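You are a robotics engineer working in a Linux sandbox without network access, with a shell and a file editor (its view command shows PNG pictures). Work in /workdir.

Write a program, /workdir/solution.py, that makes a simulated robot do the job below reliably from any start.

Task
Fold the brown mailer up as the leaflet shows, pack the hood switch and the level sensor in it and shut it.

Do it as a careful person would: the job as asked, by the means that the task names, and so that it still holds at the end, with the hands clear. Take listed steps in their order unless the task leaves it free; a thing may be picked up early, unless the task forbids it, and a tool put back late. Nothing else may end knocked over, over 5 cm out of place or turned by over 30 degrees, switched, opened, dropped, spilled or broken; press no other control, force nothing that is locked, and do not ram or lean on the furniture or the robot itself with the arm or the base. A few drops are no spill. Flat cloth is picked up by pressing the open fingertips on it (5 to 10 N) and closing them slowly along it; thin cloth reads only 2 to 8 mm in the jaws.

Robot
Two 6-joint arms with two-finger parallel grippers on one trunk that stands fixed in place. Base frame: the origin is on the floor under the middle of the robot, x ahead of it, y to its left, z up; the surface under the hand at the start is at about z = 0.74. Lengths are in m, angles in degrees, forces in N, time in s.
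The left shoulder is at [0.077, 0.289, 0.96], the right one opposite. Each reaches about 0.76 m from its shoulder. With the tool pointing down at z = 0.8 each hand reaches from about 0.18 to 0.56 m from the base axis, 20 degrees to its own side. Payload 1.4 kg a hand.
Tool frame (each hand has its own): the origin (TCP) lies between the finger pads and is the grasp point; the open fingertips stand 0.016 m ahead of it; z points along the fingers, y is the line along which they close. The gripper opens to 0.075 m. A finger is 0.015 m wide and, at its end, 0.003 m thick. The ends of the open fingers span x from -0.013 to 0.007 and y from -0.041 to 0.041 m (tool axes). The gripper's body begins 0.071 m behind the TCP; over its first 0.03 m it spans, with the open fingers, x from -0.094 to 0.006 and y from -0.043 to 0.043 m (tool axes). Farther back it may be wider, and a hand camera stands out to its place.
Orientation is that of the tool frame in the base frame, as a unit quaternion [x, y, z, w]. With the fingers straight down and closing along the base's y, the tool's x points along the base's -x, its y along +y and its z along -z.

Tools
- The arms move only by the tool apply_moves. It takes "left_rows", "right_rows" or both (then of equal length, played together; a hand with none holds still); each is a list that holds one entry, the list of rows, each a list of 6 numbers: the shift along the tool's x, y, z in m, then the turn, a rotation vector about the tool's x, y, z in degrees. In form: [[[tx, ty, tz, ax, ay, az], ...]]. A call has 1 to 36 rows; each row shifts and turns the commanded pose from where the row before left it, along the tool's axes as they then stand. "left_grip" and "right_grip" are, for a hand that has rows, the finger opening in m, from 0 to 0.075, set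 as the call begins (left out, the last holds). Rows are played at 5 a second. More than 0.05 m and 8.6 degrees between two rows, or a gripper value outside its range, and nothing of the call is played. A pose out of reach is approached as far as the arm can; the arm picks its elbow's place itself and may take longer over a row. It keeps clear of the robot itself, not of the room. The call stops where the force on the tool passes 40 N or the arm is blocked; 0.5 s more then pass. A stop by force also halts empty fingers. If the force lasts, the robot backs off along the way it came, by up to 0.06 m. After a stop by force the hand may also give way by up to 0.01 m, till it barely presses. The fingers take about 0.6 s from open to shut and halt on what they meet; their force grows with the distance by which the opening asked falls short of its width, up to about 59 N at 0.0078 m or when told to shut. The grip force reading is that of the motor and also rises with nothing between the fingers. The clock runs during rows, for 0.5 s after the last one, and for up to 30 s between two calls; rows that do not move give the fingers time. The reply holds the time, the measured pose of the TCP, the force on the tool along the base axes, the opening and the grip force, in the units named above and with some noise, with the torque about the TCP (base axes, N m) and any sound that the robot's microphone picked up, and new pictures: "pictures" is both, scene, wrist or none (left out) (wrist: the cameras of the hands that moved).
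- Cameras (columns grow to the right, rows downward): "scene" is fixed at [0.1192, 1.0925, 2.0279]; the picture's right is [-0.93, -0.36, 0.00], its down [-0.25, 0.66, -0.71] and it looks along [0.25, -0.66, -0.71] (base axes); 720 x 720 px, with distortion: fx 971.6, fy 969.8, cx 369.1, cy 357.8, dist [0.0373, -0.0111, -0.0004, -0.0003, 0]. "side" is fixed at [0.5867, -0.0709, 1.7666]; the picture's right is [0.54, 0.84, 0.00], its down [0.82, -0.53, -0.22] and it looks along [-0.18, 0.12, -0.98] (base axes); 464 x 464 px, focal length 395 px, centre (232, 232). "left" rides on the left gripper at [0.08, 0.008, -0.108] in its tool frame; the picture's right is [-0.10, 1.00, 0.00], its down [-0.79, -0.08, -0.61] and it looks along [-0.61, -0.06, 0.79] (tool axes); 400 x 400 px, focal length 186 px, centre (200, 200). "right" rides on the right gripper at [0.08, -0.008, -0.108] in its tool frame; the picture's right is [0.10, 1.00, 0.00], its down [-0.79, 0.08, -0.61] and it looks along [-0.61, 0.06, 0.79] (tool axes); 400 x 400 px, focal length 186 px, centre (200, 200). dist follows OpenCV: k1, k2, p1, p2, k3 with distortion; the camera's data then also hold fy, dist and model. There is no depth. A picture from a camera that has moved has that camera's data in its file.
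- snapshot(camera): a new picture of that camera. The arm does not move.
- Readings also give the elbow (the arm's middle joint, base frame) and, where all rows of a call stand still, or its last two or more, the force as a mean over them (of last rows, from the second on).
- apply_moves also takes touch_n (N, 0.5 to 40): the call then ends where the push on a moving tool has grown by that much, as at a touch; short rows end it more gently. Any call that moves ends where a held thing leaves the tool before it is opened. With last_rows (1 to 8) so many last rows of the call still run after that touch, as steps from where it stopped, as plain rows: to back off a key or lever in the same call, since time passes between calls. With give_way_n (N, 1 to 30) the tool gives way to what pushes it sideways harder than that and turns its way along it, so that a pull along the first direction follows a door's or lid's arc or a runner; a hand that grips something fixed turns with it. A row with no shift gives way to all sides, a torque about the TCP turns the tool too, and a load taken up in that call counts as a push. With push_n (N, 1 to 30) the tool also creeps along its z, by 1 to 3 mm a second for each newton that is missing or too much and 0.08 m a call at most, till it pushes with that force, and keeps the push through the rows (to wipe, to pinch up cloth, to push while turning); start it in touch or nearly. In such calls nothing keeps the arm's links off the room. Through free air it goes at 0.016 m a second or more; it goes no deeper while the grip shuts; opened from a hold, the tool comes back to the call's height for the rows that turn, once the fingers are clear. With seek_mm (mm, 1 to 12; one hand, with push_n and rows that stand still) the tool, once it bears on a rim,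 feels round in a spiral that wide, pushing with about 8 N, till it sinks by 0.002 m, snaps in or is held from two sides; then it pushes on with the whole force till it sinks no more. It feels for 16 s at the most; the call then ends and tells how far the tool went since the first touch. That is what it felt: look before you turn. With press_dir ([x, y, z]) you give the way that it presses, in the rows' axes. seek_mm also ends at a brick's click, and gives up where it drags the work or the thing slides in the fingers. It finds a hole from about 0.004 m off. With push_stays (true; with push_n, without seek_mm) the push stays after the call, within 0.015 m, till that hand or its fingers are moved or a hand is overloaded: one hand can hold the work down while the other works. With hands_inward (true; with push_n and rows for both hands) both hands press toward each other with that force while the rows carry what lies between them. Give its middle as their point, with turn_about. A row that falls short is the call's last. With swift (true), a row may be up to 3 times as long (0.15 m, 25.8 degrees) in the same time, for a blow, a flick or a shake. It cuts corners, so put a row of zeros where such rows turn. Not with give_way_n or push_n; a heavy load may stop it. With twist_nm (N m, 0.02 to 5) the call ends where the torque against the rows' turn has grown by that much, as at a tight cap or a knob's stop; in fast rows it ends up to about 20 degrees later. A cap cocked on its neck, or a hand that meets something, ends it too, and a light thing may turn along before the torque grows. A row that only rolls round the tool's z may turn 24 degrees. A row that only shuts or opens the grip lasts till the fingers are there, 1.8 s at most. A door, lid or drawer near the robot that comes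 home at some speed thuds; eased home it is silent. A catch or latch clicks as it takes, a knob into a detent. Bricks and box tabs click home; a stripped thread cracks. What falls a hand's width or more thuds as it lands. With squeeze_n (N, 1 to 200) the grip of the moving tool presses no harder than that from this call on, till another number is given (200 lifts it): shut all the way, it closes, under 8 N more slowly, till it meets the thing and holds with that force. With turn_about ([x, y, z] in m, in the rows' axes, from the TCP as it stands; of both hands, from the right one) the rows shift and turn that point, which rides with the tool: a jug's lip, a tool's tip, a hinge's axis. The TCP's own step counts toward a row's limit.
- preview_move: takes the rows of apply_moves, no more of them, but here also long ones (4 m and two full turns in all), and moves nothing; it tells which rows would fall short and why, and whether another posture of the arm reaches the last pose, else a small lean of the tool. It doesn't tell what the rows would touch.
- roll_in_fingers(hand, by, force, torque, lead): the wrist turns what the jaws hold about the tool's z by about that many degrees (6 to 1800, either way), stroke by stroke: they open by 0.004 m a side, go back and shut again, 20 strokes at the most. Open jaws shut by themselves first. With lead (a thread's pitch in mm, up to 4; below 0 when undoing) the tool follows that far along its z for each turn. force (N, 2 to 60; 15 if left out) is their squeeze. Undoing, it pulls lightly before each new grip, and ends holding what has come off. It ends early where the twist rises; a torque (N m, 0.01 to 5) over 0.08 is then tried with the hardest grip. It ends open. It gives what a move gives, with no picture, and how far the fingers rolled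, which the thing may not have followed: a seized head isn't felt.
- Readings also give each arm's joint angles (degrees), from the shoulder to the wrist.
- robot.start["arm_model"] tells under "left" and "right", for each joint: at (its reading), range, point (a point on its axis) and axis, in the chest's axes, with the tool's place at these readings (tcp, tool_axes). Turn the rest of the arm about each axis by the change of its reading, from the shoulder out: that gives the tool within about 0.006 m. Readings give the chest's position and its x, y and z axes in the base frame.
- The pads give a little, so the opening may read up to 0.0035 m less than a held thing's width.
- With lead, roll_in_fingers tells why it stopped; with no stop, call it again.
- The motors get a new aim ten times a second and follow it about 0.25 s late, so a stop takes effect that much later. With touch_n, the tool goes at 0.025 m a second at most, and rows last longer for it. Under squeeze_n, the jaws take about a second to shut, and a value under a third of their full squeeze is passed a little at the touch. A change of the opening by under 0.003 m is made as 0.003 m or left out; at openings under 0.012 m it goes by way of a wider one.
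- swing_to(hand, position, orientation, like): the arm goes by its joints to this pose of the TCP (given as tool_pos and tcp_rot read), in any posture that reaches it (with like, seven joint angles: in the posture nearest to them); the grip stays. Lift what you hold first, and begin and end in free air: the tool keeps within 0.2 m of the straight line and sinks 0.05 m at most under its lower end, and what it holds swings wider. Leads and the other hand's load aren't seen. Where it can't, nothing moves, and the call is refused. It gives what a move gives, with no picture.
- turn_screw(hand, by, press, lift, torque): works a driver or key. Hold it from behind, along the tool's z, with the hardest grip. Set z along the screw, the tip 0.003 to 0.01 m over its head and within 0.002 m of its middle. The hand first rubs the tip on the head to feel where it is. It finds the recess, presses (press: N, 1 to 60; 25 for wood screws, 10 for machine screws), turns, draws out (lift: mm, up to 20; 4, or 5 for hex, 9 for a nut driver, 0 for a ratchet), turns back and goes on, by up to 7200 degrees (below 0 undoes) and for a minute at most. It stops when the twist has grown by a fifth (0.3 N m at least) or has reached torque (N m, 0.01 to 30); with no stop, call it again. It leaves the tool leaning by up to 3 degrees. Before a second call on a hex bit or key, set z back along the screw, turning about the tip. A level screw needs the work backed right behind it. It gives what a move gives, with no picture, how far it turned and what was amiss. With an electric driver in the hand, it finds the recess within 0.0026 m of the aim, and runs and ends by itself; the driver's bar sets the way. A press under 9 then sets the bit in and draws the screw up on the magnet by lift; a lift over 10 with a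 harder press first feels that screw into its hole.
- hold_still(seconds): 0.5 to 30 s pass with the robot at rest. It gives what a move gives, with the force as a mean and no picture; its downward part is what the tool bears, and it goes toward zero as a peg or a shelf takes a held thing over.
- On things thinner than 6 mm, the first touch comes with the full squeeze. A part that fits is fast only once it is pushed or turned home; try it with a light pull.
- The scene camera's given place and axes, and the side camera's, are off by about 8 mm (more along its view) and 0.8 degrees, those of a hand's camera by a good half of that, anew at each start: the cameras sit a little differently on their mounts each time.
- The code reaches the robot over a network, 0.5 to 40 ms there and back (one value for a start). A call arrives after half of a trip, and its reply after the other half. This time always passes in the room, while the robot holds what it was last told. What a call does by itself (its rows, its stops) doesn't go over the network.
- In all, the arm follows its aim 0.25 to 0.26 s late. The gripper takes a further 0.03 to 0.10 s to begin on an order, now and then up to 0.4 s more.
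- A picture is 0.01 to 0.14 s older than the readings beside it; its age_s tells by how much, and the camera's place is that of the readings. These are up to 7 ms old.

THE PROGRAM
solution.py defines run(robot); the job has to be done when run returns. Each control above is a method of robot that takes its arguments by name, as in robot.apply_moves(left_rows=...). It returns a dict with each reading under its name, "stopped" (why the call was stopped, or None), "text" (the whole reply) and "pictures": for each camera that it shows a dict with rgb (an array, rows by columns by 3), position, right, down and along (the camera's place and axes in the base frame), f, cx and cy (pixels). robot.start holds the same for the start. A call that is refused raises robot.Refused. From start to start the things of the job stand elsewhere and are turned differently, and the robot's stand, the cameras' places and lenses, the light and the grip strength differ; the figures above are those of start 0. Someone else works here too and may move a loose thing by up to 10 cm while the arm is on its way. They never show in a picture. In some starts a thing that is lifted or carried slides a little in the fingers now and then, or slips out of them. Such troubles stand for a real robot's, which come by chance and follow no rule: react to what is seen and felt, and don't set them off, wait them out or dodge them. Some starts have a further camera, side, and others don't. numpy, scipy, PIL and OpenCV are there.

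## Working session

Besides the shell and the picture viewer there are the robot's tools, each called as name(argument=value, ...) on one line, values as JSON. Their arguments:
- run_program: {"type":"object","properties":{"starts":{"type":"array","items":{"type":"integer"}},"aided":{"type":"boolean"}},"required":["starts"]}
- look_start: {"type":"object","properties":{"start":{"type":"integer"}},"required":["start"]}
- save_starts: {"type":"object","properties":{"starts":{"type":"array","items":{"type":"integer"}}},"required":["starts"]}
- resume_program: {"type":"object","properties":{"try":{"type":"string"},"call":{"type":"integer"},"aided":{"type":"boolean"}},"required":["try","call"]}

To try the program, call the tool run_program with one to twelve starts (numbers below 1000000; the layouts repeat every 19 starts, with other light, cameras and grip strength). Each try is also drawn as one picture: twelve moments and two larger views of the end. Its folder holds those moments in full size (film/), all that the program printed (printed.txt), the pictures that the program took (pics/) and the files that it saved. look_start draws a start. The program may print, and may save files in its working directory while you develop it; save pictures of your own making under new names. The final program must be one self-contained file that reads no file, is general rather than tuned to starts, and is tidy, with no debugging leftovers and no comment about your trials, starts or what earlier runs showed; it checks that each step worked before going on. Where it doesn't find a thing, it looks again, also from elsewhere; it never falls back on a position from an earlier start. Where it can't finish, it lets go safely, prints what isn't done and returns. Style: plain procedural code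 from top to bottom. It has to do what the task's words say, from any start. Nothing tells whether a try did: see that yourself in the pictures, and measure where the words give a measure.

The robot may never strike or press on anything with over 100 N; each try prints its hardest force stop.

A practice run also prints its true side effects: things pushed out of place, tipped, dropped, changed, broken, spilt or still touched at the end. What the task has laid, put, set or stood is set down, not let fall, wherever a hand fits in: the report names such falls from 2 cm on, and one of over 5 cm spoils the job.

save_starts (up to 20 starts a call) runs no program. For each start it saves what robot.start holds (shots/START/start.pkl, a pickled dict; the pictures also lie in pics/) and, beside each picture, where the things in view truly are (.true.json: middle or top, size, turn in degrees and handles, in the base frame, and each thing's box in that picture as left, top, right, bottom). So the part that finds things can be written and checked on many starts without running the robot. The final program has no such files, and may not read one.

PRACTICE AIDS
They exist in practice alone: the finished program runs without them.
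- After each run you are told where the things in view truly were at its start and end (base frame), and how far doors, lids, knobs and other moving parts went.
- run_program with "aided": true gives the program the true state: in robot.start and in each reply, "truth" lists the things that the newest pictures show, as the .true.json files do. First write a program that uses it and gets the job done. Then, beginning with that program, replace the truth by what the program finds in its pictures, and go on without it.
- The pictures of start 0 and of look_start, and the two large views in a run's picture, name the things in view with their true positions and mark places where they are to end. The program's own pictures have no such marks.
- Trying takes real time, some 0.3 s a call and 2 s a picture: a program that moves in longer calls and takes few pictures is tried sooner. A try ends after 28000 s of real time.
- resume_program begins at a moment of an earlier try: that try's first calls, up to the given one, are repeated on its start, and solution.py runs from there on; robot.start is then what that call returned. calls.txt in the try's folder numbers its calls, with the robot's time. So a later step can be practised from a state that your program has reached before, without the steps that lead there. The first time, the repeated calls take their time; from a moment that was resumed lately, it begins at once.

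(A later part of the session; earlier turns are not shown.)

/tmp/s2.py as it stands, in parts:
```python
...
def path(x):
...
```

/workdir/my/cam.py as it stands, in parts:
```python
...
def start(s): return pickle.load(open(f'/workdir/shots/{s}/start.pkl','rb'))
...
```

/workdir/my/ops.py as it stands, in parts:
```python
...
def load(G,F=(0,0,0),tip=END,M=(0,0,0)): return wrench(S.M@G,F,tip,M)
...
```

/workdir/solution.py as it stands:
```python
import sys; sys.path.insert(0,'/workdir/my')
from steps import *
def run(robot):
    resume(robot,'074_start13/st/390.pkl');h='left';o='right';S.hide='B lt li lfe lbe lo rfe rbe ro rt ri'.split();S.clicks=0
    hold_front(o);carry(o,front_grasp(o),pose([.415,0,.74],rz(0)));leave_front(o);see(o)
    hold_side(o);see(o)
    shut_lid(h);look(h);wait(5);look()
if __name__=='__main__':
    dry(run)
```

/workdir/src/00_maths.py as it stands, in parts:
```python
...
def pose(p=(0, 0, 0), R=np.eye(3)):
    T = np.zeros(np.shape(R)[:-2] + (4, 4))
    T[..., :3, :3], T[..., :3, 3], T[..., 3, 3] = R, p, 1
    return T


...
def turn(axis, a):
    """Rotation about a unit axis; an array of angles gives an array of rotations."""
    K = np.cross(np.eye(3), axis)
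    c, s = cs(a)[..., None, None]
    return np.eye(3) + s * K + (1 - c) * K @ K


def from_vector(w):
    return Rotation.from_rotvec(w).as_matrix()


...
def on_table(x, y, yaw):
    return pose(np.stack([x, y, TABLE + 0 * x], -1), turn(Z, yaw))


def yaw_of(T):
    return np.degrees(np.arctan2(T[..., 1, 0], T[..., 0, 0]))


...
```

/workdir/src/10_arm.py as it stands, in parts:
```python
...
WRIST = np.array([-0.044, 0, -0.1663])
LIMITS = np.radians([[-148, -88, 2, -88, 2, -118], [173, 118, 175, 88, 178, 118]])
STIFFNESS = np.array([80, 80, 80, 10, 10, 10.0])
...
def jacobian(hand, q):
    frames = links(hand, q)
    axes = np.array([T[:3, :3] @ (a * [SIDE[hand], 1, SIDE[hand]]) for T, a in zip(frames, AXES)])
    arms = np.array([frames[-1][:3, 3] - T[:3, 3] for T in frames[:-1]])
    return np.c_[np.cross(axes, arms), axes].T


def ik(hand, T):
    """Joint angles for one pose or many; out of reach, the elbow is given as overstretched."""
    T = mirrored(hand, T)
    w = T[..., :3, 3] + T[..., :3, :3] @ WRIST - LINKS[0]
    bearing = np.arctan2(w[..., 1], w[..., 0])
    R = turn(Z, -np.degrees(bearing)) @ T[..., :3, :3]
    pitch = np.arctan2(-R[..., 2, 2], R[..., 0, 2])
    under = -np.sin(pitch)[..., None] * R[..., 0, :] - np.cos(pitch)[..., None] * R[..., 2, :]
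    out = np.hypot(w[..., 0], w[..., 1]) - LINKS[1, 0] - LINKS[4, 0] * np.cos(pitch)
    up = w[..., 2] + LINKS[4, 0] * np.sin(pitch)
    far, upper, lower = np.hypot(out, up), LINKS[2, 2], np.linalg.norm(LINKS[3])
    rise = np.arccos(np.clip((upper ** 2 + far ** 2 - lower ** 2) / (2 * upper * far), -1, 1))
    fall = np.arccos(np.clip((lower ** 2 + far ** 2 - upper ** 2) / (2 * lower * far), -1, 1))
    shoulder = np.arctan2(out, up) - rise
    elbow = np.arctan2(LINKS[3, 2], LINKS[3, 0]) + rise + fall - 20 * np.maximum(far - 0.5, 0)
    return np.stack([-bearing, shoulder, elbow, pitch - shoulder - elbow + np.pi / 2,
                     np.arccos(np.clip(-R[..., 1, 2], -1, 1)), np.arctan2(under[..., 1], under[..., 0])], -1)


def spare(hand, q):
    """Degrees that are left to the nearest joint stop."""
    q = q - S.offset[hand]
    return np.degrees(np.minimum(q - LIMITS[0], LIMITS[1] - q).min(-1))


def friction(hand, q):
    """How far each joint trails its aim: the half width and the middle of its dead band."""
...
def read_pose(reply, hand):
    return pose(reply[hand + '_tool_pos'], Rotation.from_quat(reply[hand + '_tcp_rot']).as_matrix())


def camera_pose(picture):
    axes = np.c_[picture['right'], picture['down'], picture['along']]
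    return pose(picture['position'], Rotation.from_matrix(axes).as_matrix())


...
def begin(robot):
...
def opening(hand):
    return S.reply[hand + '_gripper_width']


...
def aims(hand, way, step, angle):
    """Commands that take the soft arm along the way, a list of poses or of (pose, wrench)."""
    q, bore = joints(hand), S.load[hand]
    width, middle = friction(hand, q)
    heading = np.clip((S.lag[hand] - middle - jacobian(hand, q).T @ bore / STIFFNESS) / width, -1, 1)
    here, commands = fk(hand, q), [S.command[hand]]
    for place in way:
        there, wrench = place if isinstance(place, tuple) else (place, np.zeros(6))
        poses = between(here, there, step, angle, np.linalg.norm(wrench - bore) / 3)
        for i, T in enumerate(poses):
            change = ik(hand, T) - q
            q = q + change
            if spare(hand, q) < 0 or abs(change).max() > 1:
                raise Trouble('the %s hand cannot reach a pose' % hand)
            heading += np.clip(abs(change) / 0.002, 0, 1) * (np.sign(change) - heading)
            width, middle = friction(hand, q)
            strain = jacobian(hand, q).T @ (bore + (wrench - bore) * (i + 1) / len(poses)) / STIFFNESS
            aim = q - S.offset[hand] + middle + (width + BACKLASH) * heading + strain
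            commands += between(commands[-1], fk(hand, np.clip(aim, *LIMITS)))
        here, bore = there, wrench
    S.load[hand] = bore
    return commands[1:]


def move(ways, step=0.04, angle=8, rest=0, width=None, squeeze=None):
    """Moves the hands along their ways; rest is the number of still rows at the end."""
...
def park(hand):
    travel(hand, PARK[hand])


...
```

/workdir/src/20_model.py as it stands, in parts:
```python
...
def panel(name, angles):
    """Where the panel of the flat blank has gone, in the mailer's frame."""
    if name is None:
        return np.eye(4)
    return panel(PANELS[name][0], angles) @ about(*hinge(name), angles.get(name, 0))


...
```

View /workdir/my/a.png

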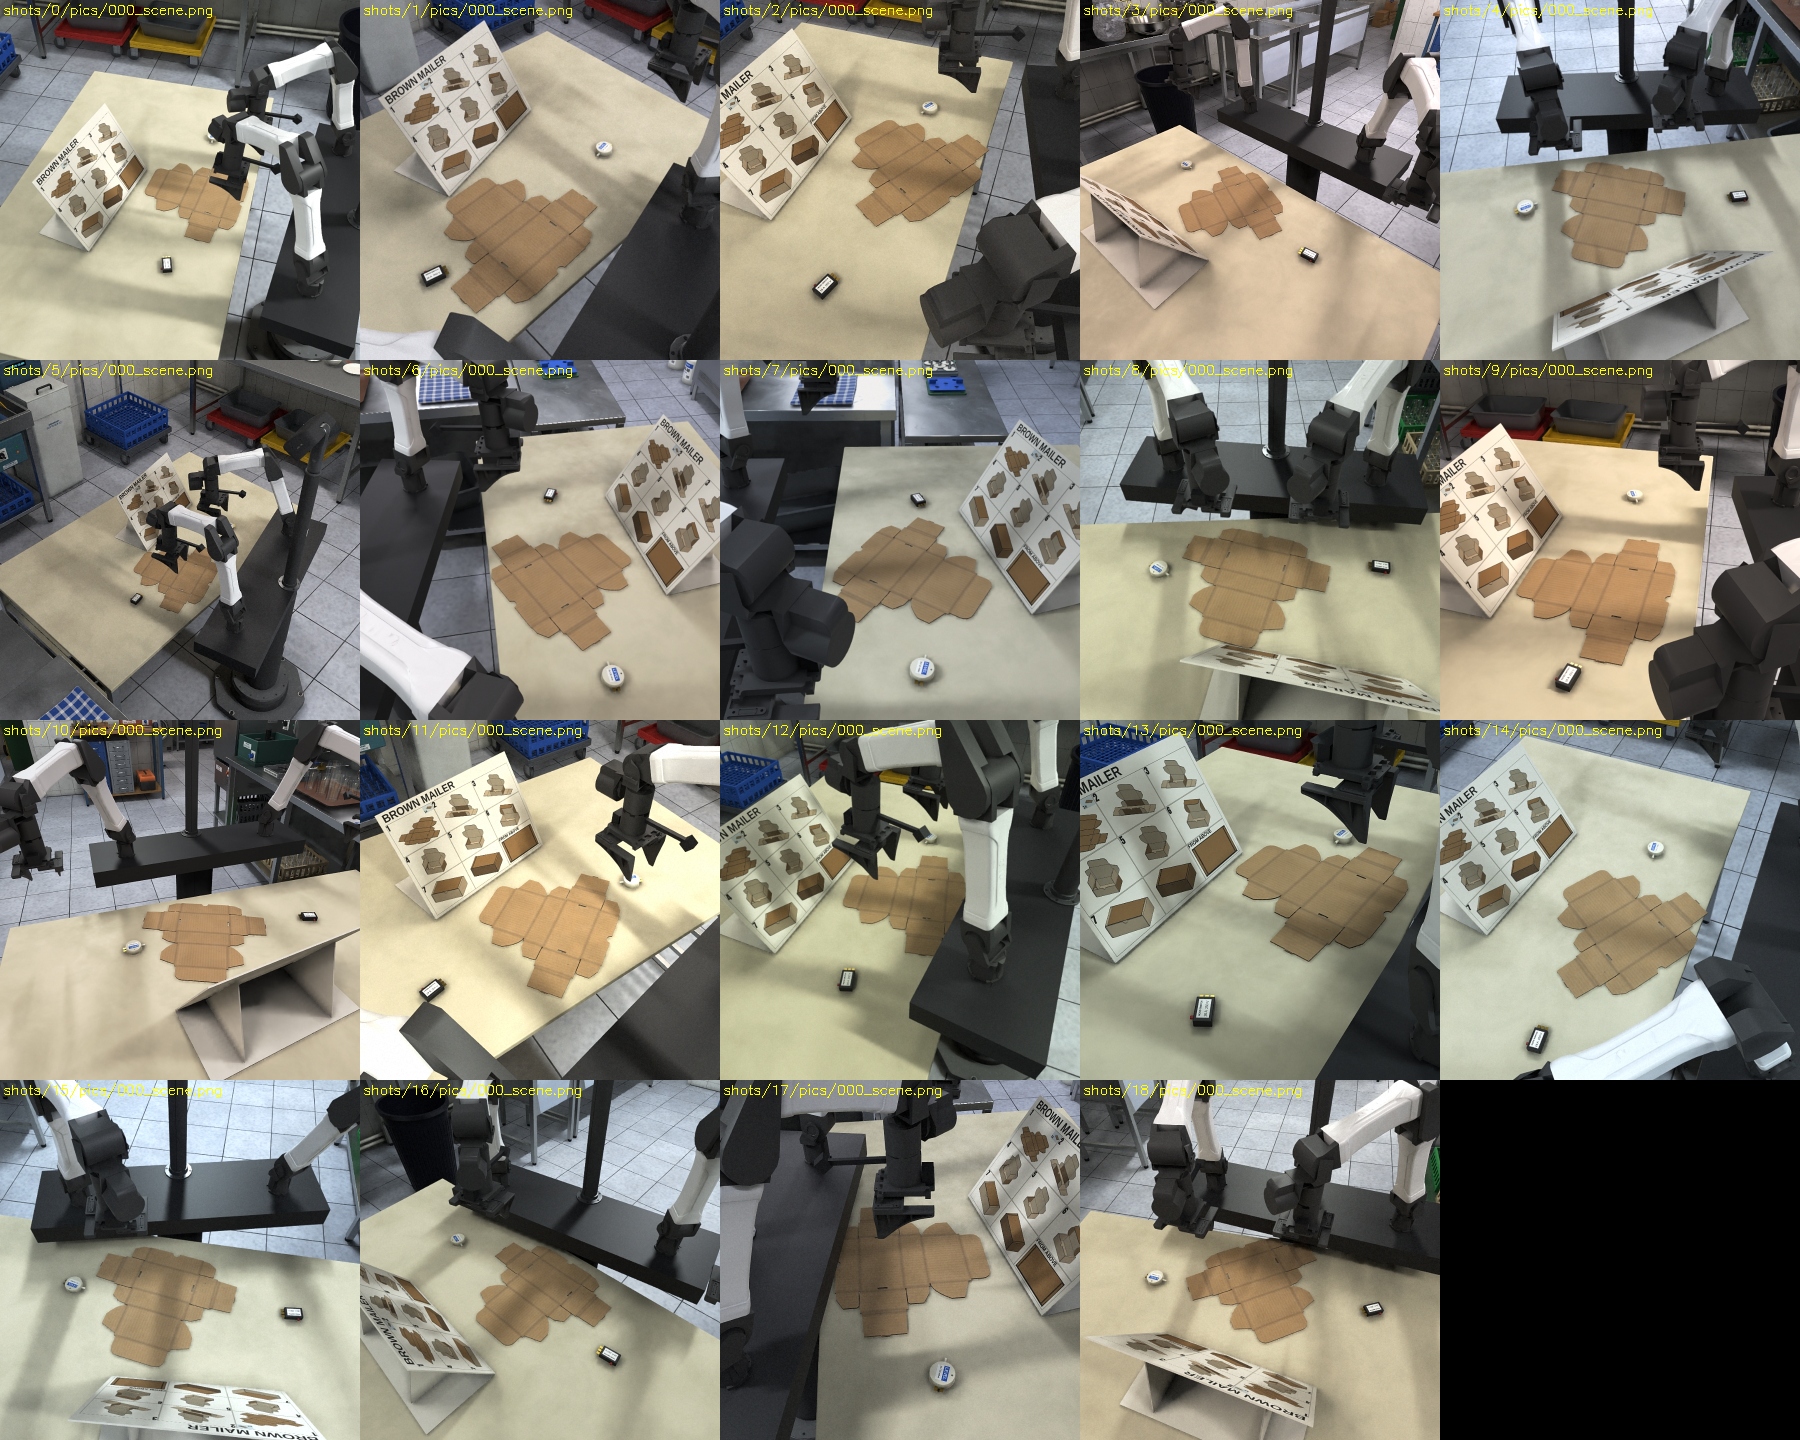

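```bash
cd /workdir; mkdir -p dev; cat > src/30_sight.py <<'EOF'
# ---------------------------------------------------------------- pictures

def snap(camera):
    """A new picture with its lens and the hands as they stood."""
    picture = S.robot.snapshot(camera=camera)['pictures'][camera]
    return SimpleNamespace(
        camera=camera, rgb=picture['rgb'], pose=camera_pose(picture),
        focal=np.array([picture['f'], picture.get('fy') or picture['f']]),
        centre=np.array([picture['cx'], picture['cy']]) - 0.5,
        joints={hand: S.read[hand] + S.slack[hand] for hand in HANDS},
        openings={hand: opening(hand) for hand in HANDS})
EOF
cat > build.py <<'EOF'
"""python build.py            -> final solution.py
   python build.py dev/x.py   -> solution.py with dev hooks and that main"""
import sys,glob
parts=[open(f).read().rstrip('\n') for f in sorted(glob.glob('/workdir/src/[0-9]*.py'))]
final='\n\n\n'.join(parts)+'\n'
open('/workdir/dev/prog.py','w').write(final)
if len(sys.argv)>1 and sys.argv[1]=='lib': sys.exit()
extra=''.join('\n\n'+open(f).read() for f in (['/workdir/dev/hooks.py']+sys.argv[1:] if len(sys.argv)>1 else []))
open('/workdir/solution.py','w').write(final+extra)
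EOF
cat > dev/hooks.py <<'EOF'
# ================================================================ development hooks
import pickle,os,time
D=SimpleNamespace(n=0,truth={},views=0,log=[],dry=False)
TRUE={'front':'front wall','back':'back wall','lid':'lid','tuck':'tuck flap'}
CENTRE={'base':(0,0),'front':(-76.3,0),'back':(76.7,0),'lid':(151.4,0),'tuck':(222.8,0)}
for _h,_s in SIDE.items():
    TRUE.update({_h+' front ear':_h+' front ear',_h+' back ear':_h+' back ear',_h+' wing':_h+' lid wing',_h+' outer':_h+' outer wall',_h+' top':_h+' wall top',_h+' inner':_h+' inner wall'})
    CENTRE.update({_h+' front ear':(-75,106.1*_s),_h+' back ear':(75,106.1*_s),_h+' outer':(0,116*_s),_h+' top':(0,146.8*_s),_h+' inner':(0,176.8*_s),_h+' wing':(151.8,96.6*_s)})
def learn(r):
    if 'truth' in r and r['truth']: D.truth.update({t['name'].replace('brown mailer ',''):dict(t,n=D.n) for t in r['truth']})
class Proxy:
    def __init__(s,robot): s._r=robot;s.start=robot.start;s.Refused=robot.Refused;learn(robot.start)
    def __getattr__(s,k):
        f=getattr(s._r,k)
        def call(**kw):
            try: r=f(**kw)
            finally: D.n+=1
            learn(r)
            if r.get('stopped') and 'left the tool' not in r['stopped']: print('#%d STOP'%D.n,r['stopped'][:110])
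            return r
        return call
def short(k): return ''.join(w[0] for w in k.split()) if ' ' in k else {'front':'F','back':'B'}.get(k,k)
def truth_state(truth=None):
    truth=truth or D.truth;n=max(t['n'] for k,t in truth.items() if k in TRUE.values());A={k:truth[v]['now'] for k,v in TRUE.items() if v in truth};P=[];Q=[]
    A['base']=truth['brown mailer'].get('tilt',0) if truth.get('brown mailer',{}).get('n')==n else 0
    for k,v in dict(TRUE,base='brown mailer').items():
        if v in truth and truth[v]['n']==n: P.append(tf(panel(k,A),np.r_[CENTRE[k],1.4]/1000)[:2]);Q.append(truth[v]['centre'][:2])
    P=np.array(P);Q=np.array(Q);p=P-P.mean(0);q=Q-Q.mean(0)
    a=np.degrees(np.arctan2((p[:,0]*q[:,1]-p[:,1]*q[:,0]).sum(),(p*q).sum()))
    return on_table(*(Q.mean(0)-turn(Z,a)[:2,:2]@P.mean(0)),a),A
_snap=snap
def snap(camera):
    v=_snap(camera)
    if not D.dry:
        os.makedirs('v',exist_ok=True);v.n=D.n
        d=dict(vars(v),truth=dict(D.truth),S={k:getattr(S,k,None) for k in('offset','mount','M','angles','hues')});d['rgb']=cv2.imencode('.png',v.rgb)[1]
        pickle.dump(d,open('v/%04d.pkl'%D.n,'wb'))
    return v
def checkpoint(name):
    if D.dry: return
    os.makedirs('st',exist_ok=True);d={k:v for k,v in vars(S).items() if k!='robot'};d['reply']={k:v for k,v in S.reply.items() if k not in('pictures','truth')}
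    pickle.dump((d,D.n,D.truth),open('st/%s.pkl'%name,'wb'))
def restore(robot,f):
    d,D.n,D.truth=pickle.load(open('/workdir/runs/'+f,'rb'));vars(S).update(d);S.robot=Proxy(robot)
EOF
python build.py lib; cat > /tmp/t.py <<'EOF'
import sys;sys.path[:0]=['/workdir/dev','/workdir/my']
from prog import *;import cam
S.offset={h:np.zeros(6) for h in HANDS}
for s in range(19):
    st=cam.start(s);t=cam.truth(s)
    L=[v for k,v in t.items() if 'leaf' in k]
    print(s,np.round(st['left_tool_pos'],2),np.round(st['right_tool_pos'],2),round(yaw_of(read_pose(st,'left'))),'M',t['brown mailer']['centre'][:2],t['brown mailer']['yaw'],[(l['centre'],l.get('yaw')) for l in L])
for x in(.22,.26,.3):
  for z in(1.0,1.05,1.08,1.12):
    print(x,z,[round(float(spare('left',ik('left',pose([x+.2*np.sin(np.radians(a)),.2,z+.04*(a>0)],turn(Y,-a)@DOWN))))) for a in(0,8,15,25)])
EOF
python /tmp/t.py
```

```text
0 [0.32 0.09 0.95] [ 0.31 -0.13  0.95] 180 M [0.441, -0.029] -88.0 []
1 [0.3  0.38 0.98] [ 0.2  -0.52  1.01] -179 M [0.371, -0.105] -101.0 []
2 [0.28 0.44 0.99] [ 0.33 -0.22  0.95] -179 M [0.433, -0.058] -134.0 []
3 [0.31 0.54 0.95] [ 0.27 -0.45  0.97] -179 M [0.43, 0.027] -111.0 []
4 [0.32 0.1  0.95] [ 0.37 -0.19  0.95] 179 M [0.389, -0.049] -107.0 []
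5 [0.33 0.22 0.99] [ 0.31 -0.12  0.99] 180 M [0.377, 0.068] -86.0 []
6 [0.3  0.16 1.01] [ 0.36 -0.48  0.95] 179 M [0.443, 0.048] -52.0 []
7 [0.23 0.5  1.  ] [ 0.28 -0.42  0.97] -179 M [0.466, 0.094] -124.0 []
8 [0.31 0.13 0.95] [ 0.31 -0.12  0.95] 180 M [0.309, -0.019] -100.0 []
9 [0.29 0.41 0.95] [ 0.3  -0.26  0.95] -179 M [0.463, -0.087] -104.0 []
10 [0.36 0.47 0.95] [ 0.28 -0.57  0.95] -179 M [0.408, -0.105] -113.0 []
11 [0.3  0.38 0.95] [ 0.34 -0.3   0.95] -179 M [0.434, -0.189] -66.0 []
12 [0.34 0.2  0.95] [ 0.32 -0.09  0.95] 180 M [0.28, 0.053] -72.0 []
13 [0.26 0.09 1.  ] [ 0.35 -0.18  0.95] 179 M [0.34, -0.037] -93.0 []
14 [0.28 0.57 0.95] [ 0.36 -0.47  0.95] -179 M [0.397, 0.078] -122.0 []
15 [0.36 0.48 0.95] [ 0.3  -0.15  1.02] -179 M [0.297, -0.065] -112.0 []
16 [0.26 0.47 0.97] [ 0.31 -0.13  0.99] -179 M [0.26, 0.023] -101.0 []
17 [0.31 0.25 1.03] [ 0.27 -0.03  0.95] 180 M [0.246, 0.059] -80.0 []
18 [0.27 0.05 0.95] [ 0.33 -0.22  0.95] 179 M [0.273, -0.097] -49.0 []
0.22 1.0 [7, 4, 11, 21]
0.22 1.05 [-4, -7, -1, 10]
0.22 1.08 [-11, -15, -8, 2]
0.22 1.12 [-21, -27, -20, -9]
0.26 1.0 [8, 5, 12, 23]
0.26 1.05 [-3, -7, 0, 11]
0.26 1.08 [-11, -15, -8, 3]
0.26 1.12 [-22, -34, -24, -9]
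0.3 1.0 [8, 5, 12, 23]
0.3 1.05 [-4, -8, -1, 11]
0.3 1.08 [-12, -17, -10, 3]
0.3 1.12 [-24, -65, -55, -24]
```

```bash
cd /workdir; cat > dev/m_survey.py <<'EOF'
def aimed(hand,p,inward,forward,roll=0):
    return pose(p,turn(Z,-SIDE[hand]*inward)@turn(Y,-forward)@turn(X,SIDE[hand]*roll)@DOWN)
def run(robot):
    begin(Proxy(robot));m=D.truth['brown mailer'];S.M=on_table(*np.array(m['centre'][:2]),m['yaw']+90)
    for x,y,z,inward,forward in((.26,.2,.98,0,0),(.32,.16,1.04,0,25),(.31,.36,1.0,-20,18)):
        move({h:[aimed(h,[x,SIDE[h]*y,z],inward,forward)] for h in HANDS},rest=2)
        for h in HANDS: snap(h)
    for h in HANDS:
        for p,az,le,ro in(([-.02,.10,.13],80,15,0),([-.02,.12,.09],45,15,-20),([0,.04,.1],60,5,20),([-.04,.0,.12],20,10,0),([0.0,.08,.1],0,10,-25)):
            T=aimed(h,S.M[:3,3]+np.array(p)*[1,SIDE[h],1],az,le,ro)
            if spare(h,ik(h,T))<6: print('skip',h,az);continue
            move({h:[T]},rest=2);snap(h)
        park(h)
    print(S.reply['time_s'])
EOF
cat > dev/dry.py <<'EOF'
"""A fake robot: goes where it is told."""
import sys;sys.path[:0]=['/workdir','/workdir/my']
import numpy as np,cam
from scipy.spatial.transform import Rotation
class Fake:
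    class Refused(Exception): pass
    def __init__(s,P,n):
        s.P=P;s.start=dict(cam.start(n));s.start['truth']=list(cam.truth(n).values());s.T={h:P.read_pose(s.start,h) for h in P.HANDS};s.w={h:.075 for h in P.HANDS};s.t=0;s.log=[];s.q={h:P.ik(h,s.T[h]) for h in P.HANDS}
    def reply(s):
        r=dict(s.start,stopped=None,text='',time_s=s.t,heard='click');r.pop('truth')
        for h in s.T:
            T=s.P.fk(h,s.q[h]);r[h+'_tool_pos']=T[:3,3];r[h+'_tcp_rot']=Rotation.from_matrix(T[:3,:3]).as_quat();r[h+'_gripper_width']=s.w[h]
        return r
    def apply_moves(s,**k):
        P=s.P;n=max(len(k[h+'_rows'][0]) for h in s.T if h+'_rows' in k);assert n<=36
        for i in range(n):
            for h in s.T:
                if h+'_rows' not in k: continue
                r=np.array(k[h+'_rows'][0][i]);assert np.linalg.norm(r[:3])<=.05 and np.linalg.norm(r[3:])<=8.6
                s.T[h]=s.T[h]@P.pose(r[:3],P.from_vector(np.radians(r[3:])));s.w[h]=k.get(h+'_grip',s.w[h]);assert 0<=s.w[h]<=.075
                w,m=P.friction(h,s.q[h]);a=P.ik(h,s.T[h])-m-P.jacobian(h,s.q[h]).T@P.S.load[h]/P.STIFFNESS;s.q[h]=np.clip(s.q[h],a-w,a+w)
            s.log.append((dict(s.T),dict(s.w)))
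        s.t+=n/5+.5;return s.reply()
    def hold_still(s,seconds): s.t+=seconds;return s.reply()
    def snapshot(s,camera): return s.reply()
if __name__=='__main__':
    import solution as P
    P.D.dry=True
    for n in map(int,sys.argv[1:]): print('start',n);P.run(Fake(P,n))
EOF
python build.py dev/m_survey.py; python dev/dry.py $(seq 0 18) | tr '\n' ' '
```

```text
start 0 35.099999999999994 start 1 35.9 start 2 35.699999999999996 start 3 35.7 start 4 34.7 start 5 34.7 start 6 36.1 start 7 skip right 60 skip right 20 31.9 start 8 34.1 start 9 skip left 60 skip left 20 31.5 start 10 skip left 20 Traceback (most recent call last):
  File "/workdir/dev/dry.py", line 29, in <module>
    for n in map(int,sys.argv[1:]): print('start',n);P.run(Fake(P,n))
                                                     ~~~~~^^^^^^^^^^^
  File "/workdir/solution.py", line 462, in run
    move({h:[T]},rest=2);snap(h)
    ~~~~^^^^^^^^^^^^^^^^
  File "/workdir/solution.py", line 288, in move
    plan = {hand: aims(hand, way, step, angle) for hand, way in ways.items()}
                  ~~~~^^^^^^^^^^^^^^^^^^^^^^^^
  File "/workdir/solution.py", line 275, in aims
    raise Trouble('the %s hand cannot reach a pose' % hand)
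solution.Trouble: the left hand cannot reach a pose
```

```bash
cd /workdir; python - <<'EOF'
import re
f='src/10_arm.py';s=open(f).read()
s=s.replace("[[-148, -88, 2, -88, 2, -118]","[[-148, -88, 28, -88, 2, -118]").replace("- 20 * np.maximum(far - 0.5, 0)","- 10 * np.maximum(far - upper - lower, 0)")
s=s.replace("if spare(hand, q) < 0 or abs","if spare(hand, q) < -12 or abs")
open(f,'w').write(s)
EOF
python build.py dev/m_survey.py; python dev/dry.py $(seq 0 18) | tr '\n' ' '
```

```text
start 0 35.099999999999994 start 1 35.9 start 2 35.699999999999996 start 3 35.7 start 4 34.7 start 5 34.7 start 6 36.1 start 7 skip right 60 skip right 20 31.9 start 8 34.1 start 9 skip left 60 skip left 20 31.5 start 10 skip left 20 35.0 start 11 skip left 80 skip left 60 skip left 20 28.8 start 12 34.099999999999994 start 13 34.3 start 14 36.10000000000001 start 15 35.300000000000004 start 16 34.9 start 17 34.5 start 18 34.7 
```

run_program(starts=[19,20,21,22,23,24,25,26,27,28], aided=true)

```text
start 19: the program ran to its end; ended at 37 s after 31 calls; force stops 0; side effects: none; picture: runs/076_start19/film.png
truly, at the start (base frame, m): brown mailer middle [0.441, -0.029, 0.741], turned -88.0 degrees; hood switch middle [0.491, 0.303, 0.748], turned -63.0 degrees; brown mailer inside top [0.445, -0.029, 0.743], turned -88.0 degrees; level sensor middle [0.547, -0.329, 0.748], turned -83.0 degrees; brown mailer left front ear middle [0.363, 0.074, 0.741], turned to -0.0 degrees (shut 90.0, open 0.0); brown mailer front wall middle [0.365, -0.032, 0.741], turned to 0.0 degrees (shut 90.0, open 0.0); brown mailer left wall top middle [0.437, 0.117, 0.741], turned to -0.0 degrees (shut 90.0, open 0.0); brown mailer left outer wall middle [0.438, 0.087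, 0.741], turned to -0.0 degrees (shut 90.0, open 0.0); brown mailer left inner wall middle [0.436, 0.147, 0.741], turned to -0.0 degrees (shut 90.0, open 0.0); brown mailer left back ear middle [0.513, 0.079, 0.741], turned to 0.0 degrees (shut 90.0, open 0.0); brown mailer right front ear middle [0.37, -0.138, 0.741], turned to -0.0 degrees (shut 90.0, open 0.0); brown mailer back wall middle [0.518, -0.027, 0.741], turned to -0.0 degrees (shut 90.0, open 0.0); brown mailer right inner wall middle [0.447, -0.206, 0.741], turned to -0.0 degrees (shut 90.0, open 0.0); brown mailer right outer wall middle [0.445, -0.145, 0.741], turned to -0.0 degrees (shut 90.0, open 0.0); brown mailer left lid wing middle [0.59, 0.072, 0.741], turned to 0.0 degrees (shut 90.0, open 0.0); brown mailer right wall top middle [0.446, -0.176, 0.741], turned to -0.0 degrees (shut 90.0, open 0.0)
truly, at the end (base frame, m): brown mailer middle [0.441, -0.029, 0.741], turned -88.0 degrees; hood switch middle [0.491, 0.303, 0.748], turned -63.0 degrees; brown mailer inside top [0.445, -0.029, 0.743], turned -88.0 degrees; level sensor middle [0.547, -0.329, 0.748], turned -83.0 degrees; brown mailer right inner wall middle [0.447, -0.206, 0.741], turned to -0.0 degrees (shut 90.0, open 0.0); brown mailer right front ear middle [0.37, -0.138, 0.741], turned to -0.0 degrees (shut 90.0, open 0.0); brown mailer right wall top middle [0.446, -0.176, 0.741], turned to -0.0 degrees (shut 90.0, open 0.0); brown mailer left inner wall middle [0.436, 0.147, 0.741], turned to -0.0 degrees (shut 90.0, open 0.0); brown mailer right outer wall middle [0.445, -0.145, 0.741], turned to -0.0 degrees (shut 90.0, open 0.0); brown mailer left wall top middle [0.437, 0.117, 0.741], turned to -0.0 degrees (shut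 90.0, open 0.0); brown mailer left front ear middle [0.363, 0.074, 0.741], turned to -0.0 degrees (shut 90.0, open 0.0); brown mailer left outer wall middle [0.438, 0.087, 0.741], turned to -0.0 degrees (shut 90.0, open 0.0); brown mailer right back ear middle [0.52, -0.133, 0.741], turned to 0.0 degrees (shut 90.0, open 0.0); brown mailer front wall middle [0.365, -0.032, 0.741], turned to 0.0 degrees (shut 90.0, open 0.0); brown mailer left back ear middle [0.513, 0.079, 0.741], turned to 0.0 degrees (shut 90.0, open 0.0); brown mailer right lid wing middle [0.596, -0.121, 0.741], turned to 0.0 degrees (shut 90.0, open 0.0)
truly, parts that move: brown mailer left front ear turns from 90 (shut) to 0 (open) degrees: -0 at the start, -0 to -0 on the way, -0 at the end; brown mailer front wall turns from 90 (shut) to 0 (open) degrees: 0 at the start, 0 to 0 on the way, 0 at the end; brown mailer left wall top turns from 90 (shut) to 0 (open) degrees: -0 at the start, -0 to -0 on the way, -0 at the end; brown mailer left outer wall turns from 90 (shut) to 0 (open) degrees: -0 at the start, -0 to -0 on the way, -0 at the end; brown mailer left inner wall turns from 90 (shut) to 0 (open) degrees: -0 at the start, -0 to -0 on the way, -0 at the end; brown mailer left back ear turns from 90 (shut) to 0 (open) degrees: 0 at the start, 0 to 0 on the way, 0 at the end; brown mailer right front ear turns from 90 (shut) to 0 (open) degrees: -0 at the start, -0 to -0 on the way, -0 at the end; brown mailer back wall turns from 90 (shut) to 0 (open) degrees: -0 at the start, -0 to -0 on the way, -0 at the end
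36.7

start 20: the program ran to its end; ended at 36 s after 31 calls; force stops 0; side effects: none; picture: runs/076_start20/film.png
truly, at the start (base frame, m): brown mailer middle [0.371, -0.105, 0.741], turned -101.0 degrees; hood switch middle [0.504, 0.081, 0.748], turned -116.0 degrees; brown mailer inside top [0.375, -0.106, 0.743], turned -101.0 degrees; level sensor middle [0.373, -0.487, 0.748], turned -95.0 degrees; brown mailer right wall top middle [0.343, -0.249, 0.741], turned to -0.0 degrees (shut 90.0, open 0.0); brown mailer right inner wall middle [0.337, -0.278, 0.741], turned to -0.0 degrees (shut 90.0, open 0.0); brown mailer right outer wall middle [0.349, -0.219, 0.741], turned to -0.0 degrees (shut 90.0, open 0.0); brown mailer right front ear middle [0.277, -0.194, 0.741], turned to -0.0 degrees (shut 90.0, open 0.0); brown mailer right back ear middle [0.424, -0.224, 0.741], turned to 0.0 degrees (shut 90.0, open 0.0); brown mailer front wall middle [0.297, -0.09, 0.741], turned to 0.0 degrees (shut 90.0, open 0.0); brown mailer back wall middle [0.447, -0.12, 0.741], turned to -0.0 degrees (shut 90.0, open 0.0); brown mailer right lid wing middle [0.501, -0.229, 0.741], turned to 0.0 degrees (shut 90.0, open 0.0); brown mailer lid middle [0.52, -0.134, 0.741], turned to -0.0 degrees (shut 90.0, open 0.0); brown mailer left front ear middle [0.319, 0.014, 0.741], turned to -0.0 degrees (shut 90.0, open 0.0); brown mailer left outer wall middle [0.394, 0.009, 0.741], turned to -0.0 degrees (shut 90.0, open 0.0); brown mailer left back ear middle [0.466, -0.015, 0.741], turned to 0.0 degrees (shut 90.0, open 0.0)
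truly, at the end (base frame, m): brown mailer middle [0.371, -0.105, 0.741], turned -101.0 degrees; hood switch middle [0.504, 0.081, 0.748], turned -116.0 degrees; brown mailer inside top [0.375, -0.106, 0.743], turned -101.0 degrees; level sensor middle [0.373, -0.487, 0.748], turned -95.0 degrees; brown mailer right inner wall middle [0.337, -0.278, 0.741], turned to -0.0 degrees (shut 90.0, open 0.0); brown mailer right wall top middle [0.343, -0.249, 0.741], turned to -0.0 degrees (shut 90.0, open 0.0); brown mailer right outer wall middle [0.349, -0.219, 0.741], turned to -0.0 degrees (shut 90.0, open 0.0); brown mailer right front ear middle [0.277, -0.194, 0.741], turned to -0.0 degrees (shut 90.0, open 0.0); brown mailer right back ear middle [0.424, -0.224, 0.741], turned to 0.0 degrees (shut 90.0, open 0.0); brown mailer right lid wing middle [0.501, -0.229, 0.741], turned to 0.0 degrees (shut 90.0, open 0.0); brown mailer front wall middle [0.297, -0.09, 0.741], turned to 0.0 degrees (shut 90.0, open 0.0); brown mailer back wall middle [0.447, -0.12, 0.741], turned to -0.0 degrees (shut 90.0, open 0.0); brown mailer lid middle [0.52, -0.134, 0.741], turned to -0.0 degrees (shut 90.0, open 0.0); brown mailer left inner wall middle [0.406, 0.069, 0.741], turned to -0.0 degrees (shut 90.0, open 0.0); brown mailer left wall top middle [0.4, 0.039, 0.741], turned to -0.0 degrees (shut 90.0, open 0.0); brown mailer left front ear middle [0.319, 0.014, 0.741], turned to -0.0 degrees (shut 90.0, open 0.0)
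truly, parts that move: brown mailer right wall top turns from 90 (shut) to 0 (open) degrees: -0 at the start, -0 to -0 on the way, -0 at the end; brown mailer right inner wall turns from 90 (shut) to 0 (open) degrees: -0 at the start, -0 to -0 on the way, -0 at the end; brown mailer right outer wall turns from 90 (shut) to 0 (open) degrees: -0 at the start, -0 to -0 on the way, -0 at the end; brown mailer right front ear turns from 90 (shut) to 0 (open) degrees: -0 at the start, -0 to -0 on the way, -0 at the end; brown mailer right back ear turns from 90 (shut) to 0 (open) degrees: 0 at the start, 0 to 0 on the way, 0 at the end; brown mailer front wall turns from 90 (shut) to 0 (open) degrees: 0 at the start, 0 to 0 on the way, 0 at the end; brown mailer back wall turns from 90 (shut) to 0 (open) degrees: -0 at the start, -0 to -0 on the way, -0 at the end; brown mailer right lid wing turns from 90 (shut) to 0 (open) degrees: 0 at the start, 0 to 0 on the way, 0 at the end
36.3

start 21: the program ran to its end; ended at 37 s after 31 calls; force stops 0; side effects: none; picture: runs/076_start21/film.png
truly, at the start (base frame, m): brown mailer middle [0.433, -0.058, 0.741], turned -134.0 degrees; hood switch middle [0.63, 0.282, 0.748], turned -123.0 degrees; brown mailer inside top [0.436, -0.061, 0.743], turned -134.0 degrees; level sensor middle [0.444, -0.333, 0.748], turned -134.0 degrees; brown mailer right inner wall middle [0.31, -0.185, 0.741], turned to -0.0 degrees (shut 90.0, open 0.0); brown mailer right wall top middle [0.331, -0.164, 0.741], turned to -0.0 degrees (shut 90.0, open 0.0); brown mailer right outer wall middle [0.353, -0.142, 0.741], turned to -0.0 degrees (shut 90.0, open 0.0); brown mailer right back ear middle [0.413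, -0.187, 0.741], turned to 0.0 degrees (shut 90.0, open 0.0); brown mailer right front ear middle [0.306, -0.082, 0.741], turned to -0.0 degrees (shut 90.0, open 0.0); brown mailer right lid wing middle [0.475, -0.233, 0.741], turned to 0.0 degrees (shut 90.0, open 0.0); brown mailer back wall middle [0.488, -0.112, 0.741], turned to -0.0 degrees (shut 90.0, open 0.0); brown mailer front wall middle [0.379, -0.005, 0.741], turned to 0.0 degrees (shut 90.0, open 0.0); brown mailer lid middle [0.542, -0.164, 0.741], turned to -0.0 degrees (shut 90.0, open 0.0); brown mailer tuck flap middle [0.593, -0.213, 0.741], turned to -0.0 degrees (shut 90.0, open 0.0); brown mailer left back ear middle [0.561, -0.034, 0.741], turned to 0.0 degrees (shut 90.0, open 0.0); brown mailer left outer wall middle [0.514, 0.025, 0.741], turned to -0.0 degrees (shut 90.0, open 0.0)
truly, at the end (base frame, m): brown mailer middle [0.433, -0.058, 0.741], turned -134.0 degrees; hood switch middle [0.63, 0.282, 0.748], turned -123.0 degrees; brown mailer inside top [0.436, -0.061, 0.743], turned -134.0 degrees; level sensor middle [0.444, -0.333, 0.748], turned -134.0 degrees; brown mailer right inner wall middle [0.31, -0.185, 0.741], turned to -0.0 degrees (shut 90.0, open 0.0); brown mailer right wall top middle [0.331, -0.164, 0.741], turned to -0.0 degrees (shut 90.0, open 0.0); brown mailer right back ear middle [0.413, -0.187, 0.741], turned to 0.0 degrees (shut 90.0, open 0.0); brown mailer right lid wing middle [0.475, -0.233, 0.741], turned to 0.0 degrees (shut 90.0, open 0.0); brown mailer right outer wall middle [0.353, -0.142, 0.741], turned to -0.0 degrees (shut 90.0, open 0.0); brown mailer right front ear middle [0.306, -0.082, 0.741], turned to -0.0 degrees (shut 90.0, open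 0.0); brown mailer lid middle [0.542, -0.164, 0.741], turned to -0.0 degrees (shut 90.0, open 0.0); brown mailer back wall middle [0.488, -0.112, 0.741], turned to -0.0 degrees (shut 90.0, open 0.0); brown mailer tuck flap middle [0.593, -0.213, 0.741], turned to -0.0 degrees (shut 90.0, open 0.0); brown mailer left front ear middle [0.453, 0.07, 0.741], turned to -0.0 degrees (shut 90.0, open 0.0); brown mailer front wall middle [0.379, -0.005, 0.741], turned to 0.0 degrees (shut 90.0, open 0.0); brown mailer left inner wall middle [0.556, 0.069, 0.741], turned to -0.0 degrees (shut 90.0, open 0.0)
truly, parts that move: brown mailer right inner wall turns from 90 (shut) to 0 (open) degrees: -0 at the start, -0 to -0 on the way, -0 at the end; brown mailer right wall top turns from 90 (shut) to 0 (open) degrees: -0 at the start, -0 to -0 on the way, -0 at the end; brown mailer right outer wall turns from 90 (shut) to 0 (open) degrees: -0 at the start, -0 to -0 on the way, -0 at the end; brown mailer right back ear turns from 90 (shut) to 0 (open) degrees: 0 at the start, 0 to 0 on the way, 0 at the end; brown mailer right front ear turns from 90 (shut) to 0 (open) degrees: -0 at the start, -0 to -0 on the way, -0 at the end; brown mailer right lid wing turns from 90 (shut) to 0 (open) degrees: 0 at the start, 0 to 0 on the way, 0 at the end; brown mailer back wall turns from 90 (shut) to 0 (open) degrees: -0 at the start, -0 to -0 on the way, -0 at the end; brown mailer front wall turns from 90 (shut) to 0 (open) degrees: 0 at the start, 0 to 0 on the way, 0 at the end
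36.5

start 22: the program ran to its end; ended at 36 s after 31 calls; force stops 0; side effects: none; picture: runs/076_start22/film.png
truly, at the start (base frame, m): brown mailer middle [0.43, 0.027, 0.741], turned -111.0 degrees; hood switch middle [0.494, 0.356, 0.748], turned -81.0 degrees; brown mailer inside top [0.434, 0.026, 0.743], turned -111.0 degrees; level sensor middle [0.462, -0.303, 0.748], turned -89.0 degrees; brown mailer right inner wall middle [0.366, -0.137, 0.741], turned to -0.0 degrees (shut 90.0, open 0.0); brown mailer right wall top middle [0.377, -0.11, 0.741], turned to -0.0 degrees (shut 90.0, open 0.0); brown mailer right front ear middle [0.322, -0.044, 0.741], turned to -0.0 degrees (shut 90.0, open 0.0); brown mailer right outer wall middle [0.388, -0.081, 0.741], turned to -0.0 degrees (shut 90.0, open 0.0); brown mailer right back ear middle [0.462, -0.099, 0.741], turned to 0.0 degrees (shut 90.0, open 0.0); brown mailer front wall middle [0.36, 0.055, 0.741], turned to 0.0 degrees (shut 90.0, open 0.0); brown mailer back wall middle [0.502, -0.001, 0.741], turned to -0.0 degrees (shut 90.0, open 0.0); brown mailer right lid wing middle [0.536, -0.118, 0.741], turned to 0.0 degrees (shut 90.0, open 0.0); brown mailer lid middle [0.571, -0.028, 0.741], turned to -0.0 degrees (shut 90.0, open 0.0); brown mailer left front ear middle [0.399, 0.153, 0.741], turned to -0.0 degrees (shut 90.0, open 0.0); brown mailer left outer wall middle [0.473, 0.135, 0.741], turned to -0.0 degrees (shut 90.0, open 0.0); brown mailer left back ear middle [0.539, 0.099, 0.741], turned to 0.0 degrees (shut 90.0, open 0.0)
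truly, at the end (base frame, m): brown mailer middle [0.43, 0.027, 0.741], turned -111.0 degrees; hood switch middle [0.494, 0.356, 0.748], turned -81.0 degrees; brown mailer inside top [0.434, 0.026, 0.743], turned -111.0 degrees; level sensor middle [0.462, -0.303, 0.748], turned -89.0 degrees; brown mailer left front ear middle [0.399, 0.153, 0.741], turned to -0.0 degrees (shut 90.0, open 0.0); brown mailer right inner wall middle [0.366, -0.137, 0.741], turned to -0.0 degrees (shut 90.0, open 0.0); brown mailer left inner wall middle [0.495, 0.192, 0.741], turned to -0.0 degrees (shut 90.0, open 0.0); brown mailer right wall top middle [0.377, -0.11, 0.741], turned to -0.0 degrees (shut 90.0, open 0.0); brown mailer left wall top middle [0.484, 0.164, 0.741], turned to -0.0 degrees (shut 90.0, open 0.0); brown mailer left outer wall middle [0.473, 0.135, 0.741], turned to -0.0 degrees (shut 90.0, open 0.0); brown mailer right outer wall middle [0.388, -0.081, 0.741], turned to -0.0 degrees (shut 90.0, open 0.0); brown mailer right back ear middle [0.462, -0.099, 0.741], turned to 0.0 degrees (shut 90.0, open 0.0); brown mailer front wall middle [0.36, 0.055, 0.741], turned to 0.0 degrees (shut 90.0, open 0.0); brown mailer right front ear middle [0.322, -0.044, 0.741], turned to -0.0 degrees (shut 90.0, open 0.0); brown mailer right lid wing middle [0.536, -0.118, 0.741], turned to 0.0 degrees (shut 90.0, open 0.0); brown mailer left back ear middle [0.539, 0.099, 0.741], turned to 0.0 degrees (shut 90.0, open 0.0)
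truly, parts that move: brown mailer right inner wall turns from 90 (shut) to 0 (open) degrees: -0 at the start, -0 to -0 on the way, -0 at the end; brown mailer right wall top turns from 90 (shut) to 0 (open) degrees: -0 at the start, -0 to -0 on the way, -0 at the end; brown mailer right front ear turns from 90 (shut) to 0 (open) degrees: -0 at the start, -0 to -0 on the way, -0 at the end; brown mailer right outer wall turns from 90 (shut) to 0 (open) degrees: -0 at the start, -0 to -0 on the way, -0 at the end; brown mailer right back ear turns from 90 (shut) to 0 (open) degrees: 0 at the start, 0 to 0 on the way, 0 at the end; brown mailer front wall turns from 90 (shut) to 0 (open) degrees: 0 at the start, 0 to 0 on the way, 0 at the end; brown mailer back wall turns from 90 (shut) to 0 (open) degrees: -0 at the start, -0 to -0 on the way, -0 at the end; brown mailer right lid wing turns from 90 (shut) to 0 (open) degrees: 0 at the start, 0 to 0 on the way, 0 at the end
36.5

start 23: the program ran to its end; ended at 37 s after 31 calls; force stops 0; side effects: none; picture: runs/076_start23/film.png
truly, at the start (base frame, m): brown mailer middle [0.389, -0.049, 0.741], turned -107.0 degrees; hood switch middle [0.437, 0.308, 0.748], turned -85.0 degrees; brown mailer inside top [0.393, -0.05, 0.743], turned -107.0 degrees; level sensor middle [0.439, -0.324, 0.748], turned -68.0 degrees; brown mailer left front ear middle [0.348, 0.074, 0.741], turned to -0.0 degrees (shut 90.0, open 0.0); brown mailer left outer wall middle [0.423, 0.062, 0.741], turned to -0.0 degrees (shut 90.0, open 0.0); brown mailer left wall top middle [0.431, 0.091, 0.741], turned to -0.0 degrees (shut 90.0, open 0.0); brown mailer front wall middle [0.316, -0.027, 0.741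], turned to 0.0 degrees (shut 90.0, open 0.0); brown mailer left inner wall middle [0.44, 0.12, 0.741], turned to -0.0 degrees (shut 90.0, open 0.0); brown mailer left back ear middle [0.492, 0.031, 0.741], turned to 0.0 degrees (shut 90.0, open 0.0); brown mailer back wall middle [0.463, -0.071, 0.741], turned to -0.0 degrees (shut 90.0, open 0.0); brown mailer right front ear middle [0.287, -0.129, 0.741], turned to -0.0 degrees (shut 90.0, open 0.0); brown mailer right outer wall middle [0.356, -0.16, 0.741], turned to -0.0 degrees (shut 90.0, open 0.0); brown mailer left lid wing middle [0.562, 0.0, 0.741], turned to 0.0 degrees (shut 90.0, open 0.0); brown mailer lid middle [0.534, -0.093, 0.741], turned to -0.0 degrees (shut 90.0, open 0.0); brown mailer right wall top middle [0.347, -0.19, 0.741], turned to -0.0 degrees (shut 90.0, open 0.0)
truly, at the end (base frame, m): brown mailer middle [0.389, -0.049, 0.741], turned -107.0 degrees; hood switch middle [0.437, 0.308, 0.748], turned -85.0 degrees; brown mailer inside top [0.393, -0.05, 0.743], turned -107.0 degrees; level sensor middle [0.439, -0.324, 0.748], turned -68.0 degrees; brown mailer right inner wall middle [0.339, -0.219, 0.741], turned to -0.0 degrees (shut 90.0, open 0.0); brown mailer right wall top middle [0.347, -0.19, 0.741], turned to -0.0 degrees (shut 90.0, open 0.0); brown mailer right outer wall middle [0.356, -0.16, 0.741], turned to -0.0 degrees (shut 90.0, open 0.0); brown mailer right back ear middle [0.431, -0.172, 0.741], turned to 0.0 degrees (shut 90.0, open 0.0); brown mailer right front ear middle [0.287, -0.129, 0.741], turned to -0.0 degrees (shut 90.0, open 0.0); brown mailer right lid wing middle [0.507, -0.185, 0.741], turned to 0.0 degrees (shut 90.0, open 0.0); brown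 mailer left inner wall middle [0.44, 0.12, 0.741], turned to -0.0 degrees (shut 90.0, open 0.0); brown mailer left front ear middle [0.348, 0.074, 0.741], turned to -0.0 degrees (shut 90.0, open 0.0); brown mailer left wall top middle [0.431, 0.091, 0.741], turned to -0.0 degrees (shut 90.0, open 0.0); brown mailer left outer wall middle [0.423, 0.062, 0.741], turned to -0.0 degrees (shut 90.0, open 0.0); brown mailer back wall middle [0.463, -0.071, 0.741], turned to -0.0 degrees (shut 90.0, open 0.0); brown mailer front wall middle [0.316, -0.027, 0.741], turned to 0.0 degrees (shut 90.0, open 0.0)
truly, parts that move: brown mailer left front ear turns from 90 (shut) to 0 (open) degrees: -0 at the start, -0 to -0 on the way, -0 at the end; brown mailer left outer wall turns from 90 (shut) to 0 (open) degrees: -0 at the start, -0 to -0 on the way, -0 at the end; brown mailer left wall top turns from 90 (shut) to 0 (open) degrees: -0 at the start, -0 to -0 on the way, -0 at the end; brown mailer front wall turns from 90 (shut) to 0 (open) degrees: 0 at the start, 0 to 0 on the way, 0 at the end; brown mailer left inner wall turns from 90 (shut) to 0 (open) degrees: -0 at the start, -0 to -0 on the way, -0 at the end; brown mailer left back ear turns from 90 (shut) to 0 (open) degrees: 0 at the start, 0 to 0 on the way, 0 at the end; brown mailer back wall turns from 90 (shut) to 0 (open) degrees: -0 at the start, -0 to -0 on the way, -0 at the end; brown mailer right front ear turns from 90 (shut) to 0 (open) degrees: -0 at the start, -0 to -0 on the way, -0 at the end
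36.6

start 24: the program ran to its end; ended at 38 s after 31 calls; force stops 0; side effects: none; picture: runs/076_start24/film.png
truly, at the start (base frame, m): brown mailer middle [0.377, 0.068, 0.741], turned -86.0 degrees; hood switch middle [0.514, 0.283, 0.748], turned -94.0 degrees; brown mailer inside top [0.381, 0.068, 0.743], turned -86.0 degrees; level sensor middle [0.358, -0.316, 0.748], turned -127.0 degrees; brown mailer right inner wall middle [0.389, -0.109, 0.741], turned to -0.0 degrees (shut 90.0, open 0.0); brown mailer right wall top middle [0.387, -0.079, 0.741], turned to -0.0 degrees (shut 90.0, open 0.0); brown mailer right front ear middle [0.31, -0.043, 0.741], turned to -0.0 degrees (shut 90.0, open 0.0); brown mailer right outer wall middle [0.385, -0.048, 0.741], turned to -0.0 degrees (shut 90.0, open 0.0); brown mailer right back ear middle [0.459, -0.033, 0.741], turned to 0.0 degrees (shut 90.0, open 0.0); brown mailer front wall middle [0.301, 0.063, 0.741], turned to 0.0 degrees (shut 90.0, open 0.0); brown mailer right lid wing middle [0.535, -0.019, 0.741], turned to 0.0 degrees (shut 90.0, open 0.0); brown mailer back wall middle [0.454, 0.073, 0.741], turned to -0.0 degrees (shut 90.0, open 0.0); brown mailer lid middle [0.529, 0.078, 0.741], turned to -0.0 degrees (shut 90.0, open 0.0); brown mailer left front ear middle [0.295, 0.169, 0.741], turned to -0.0 degrees (shut 90.0, open 0.0); brown mailer left inner wall middle [0.366, 0.244, 0.741], turned to -0.0 degrees (shut 90.0, open 0.0); brown mailer left outer wall middle [0.37, 0.184, 0.741], turned to -0.0 degrees (shut 90.0, open 0.0)
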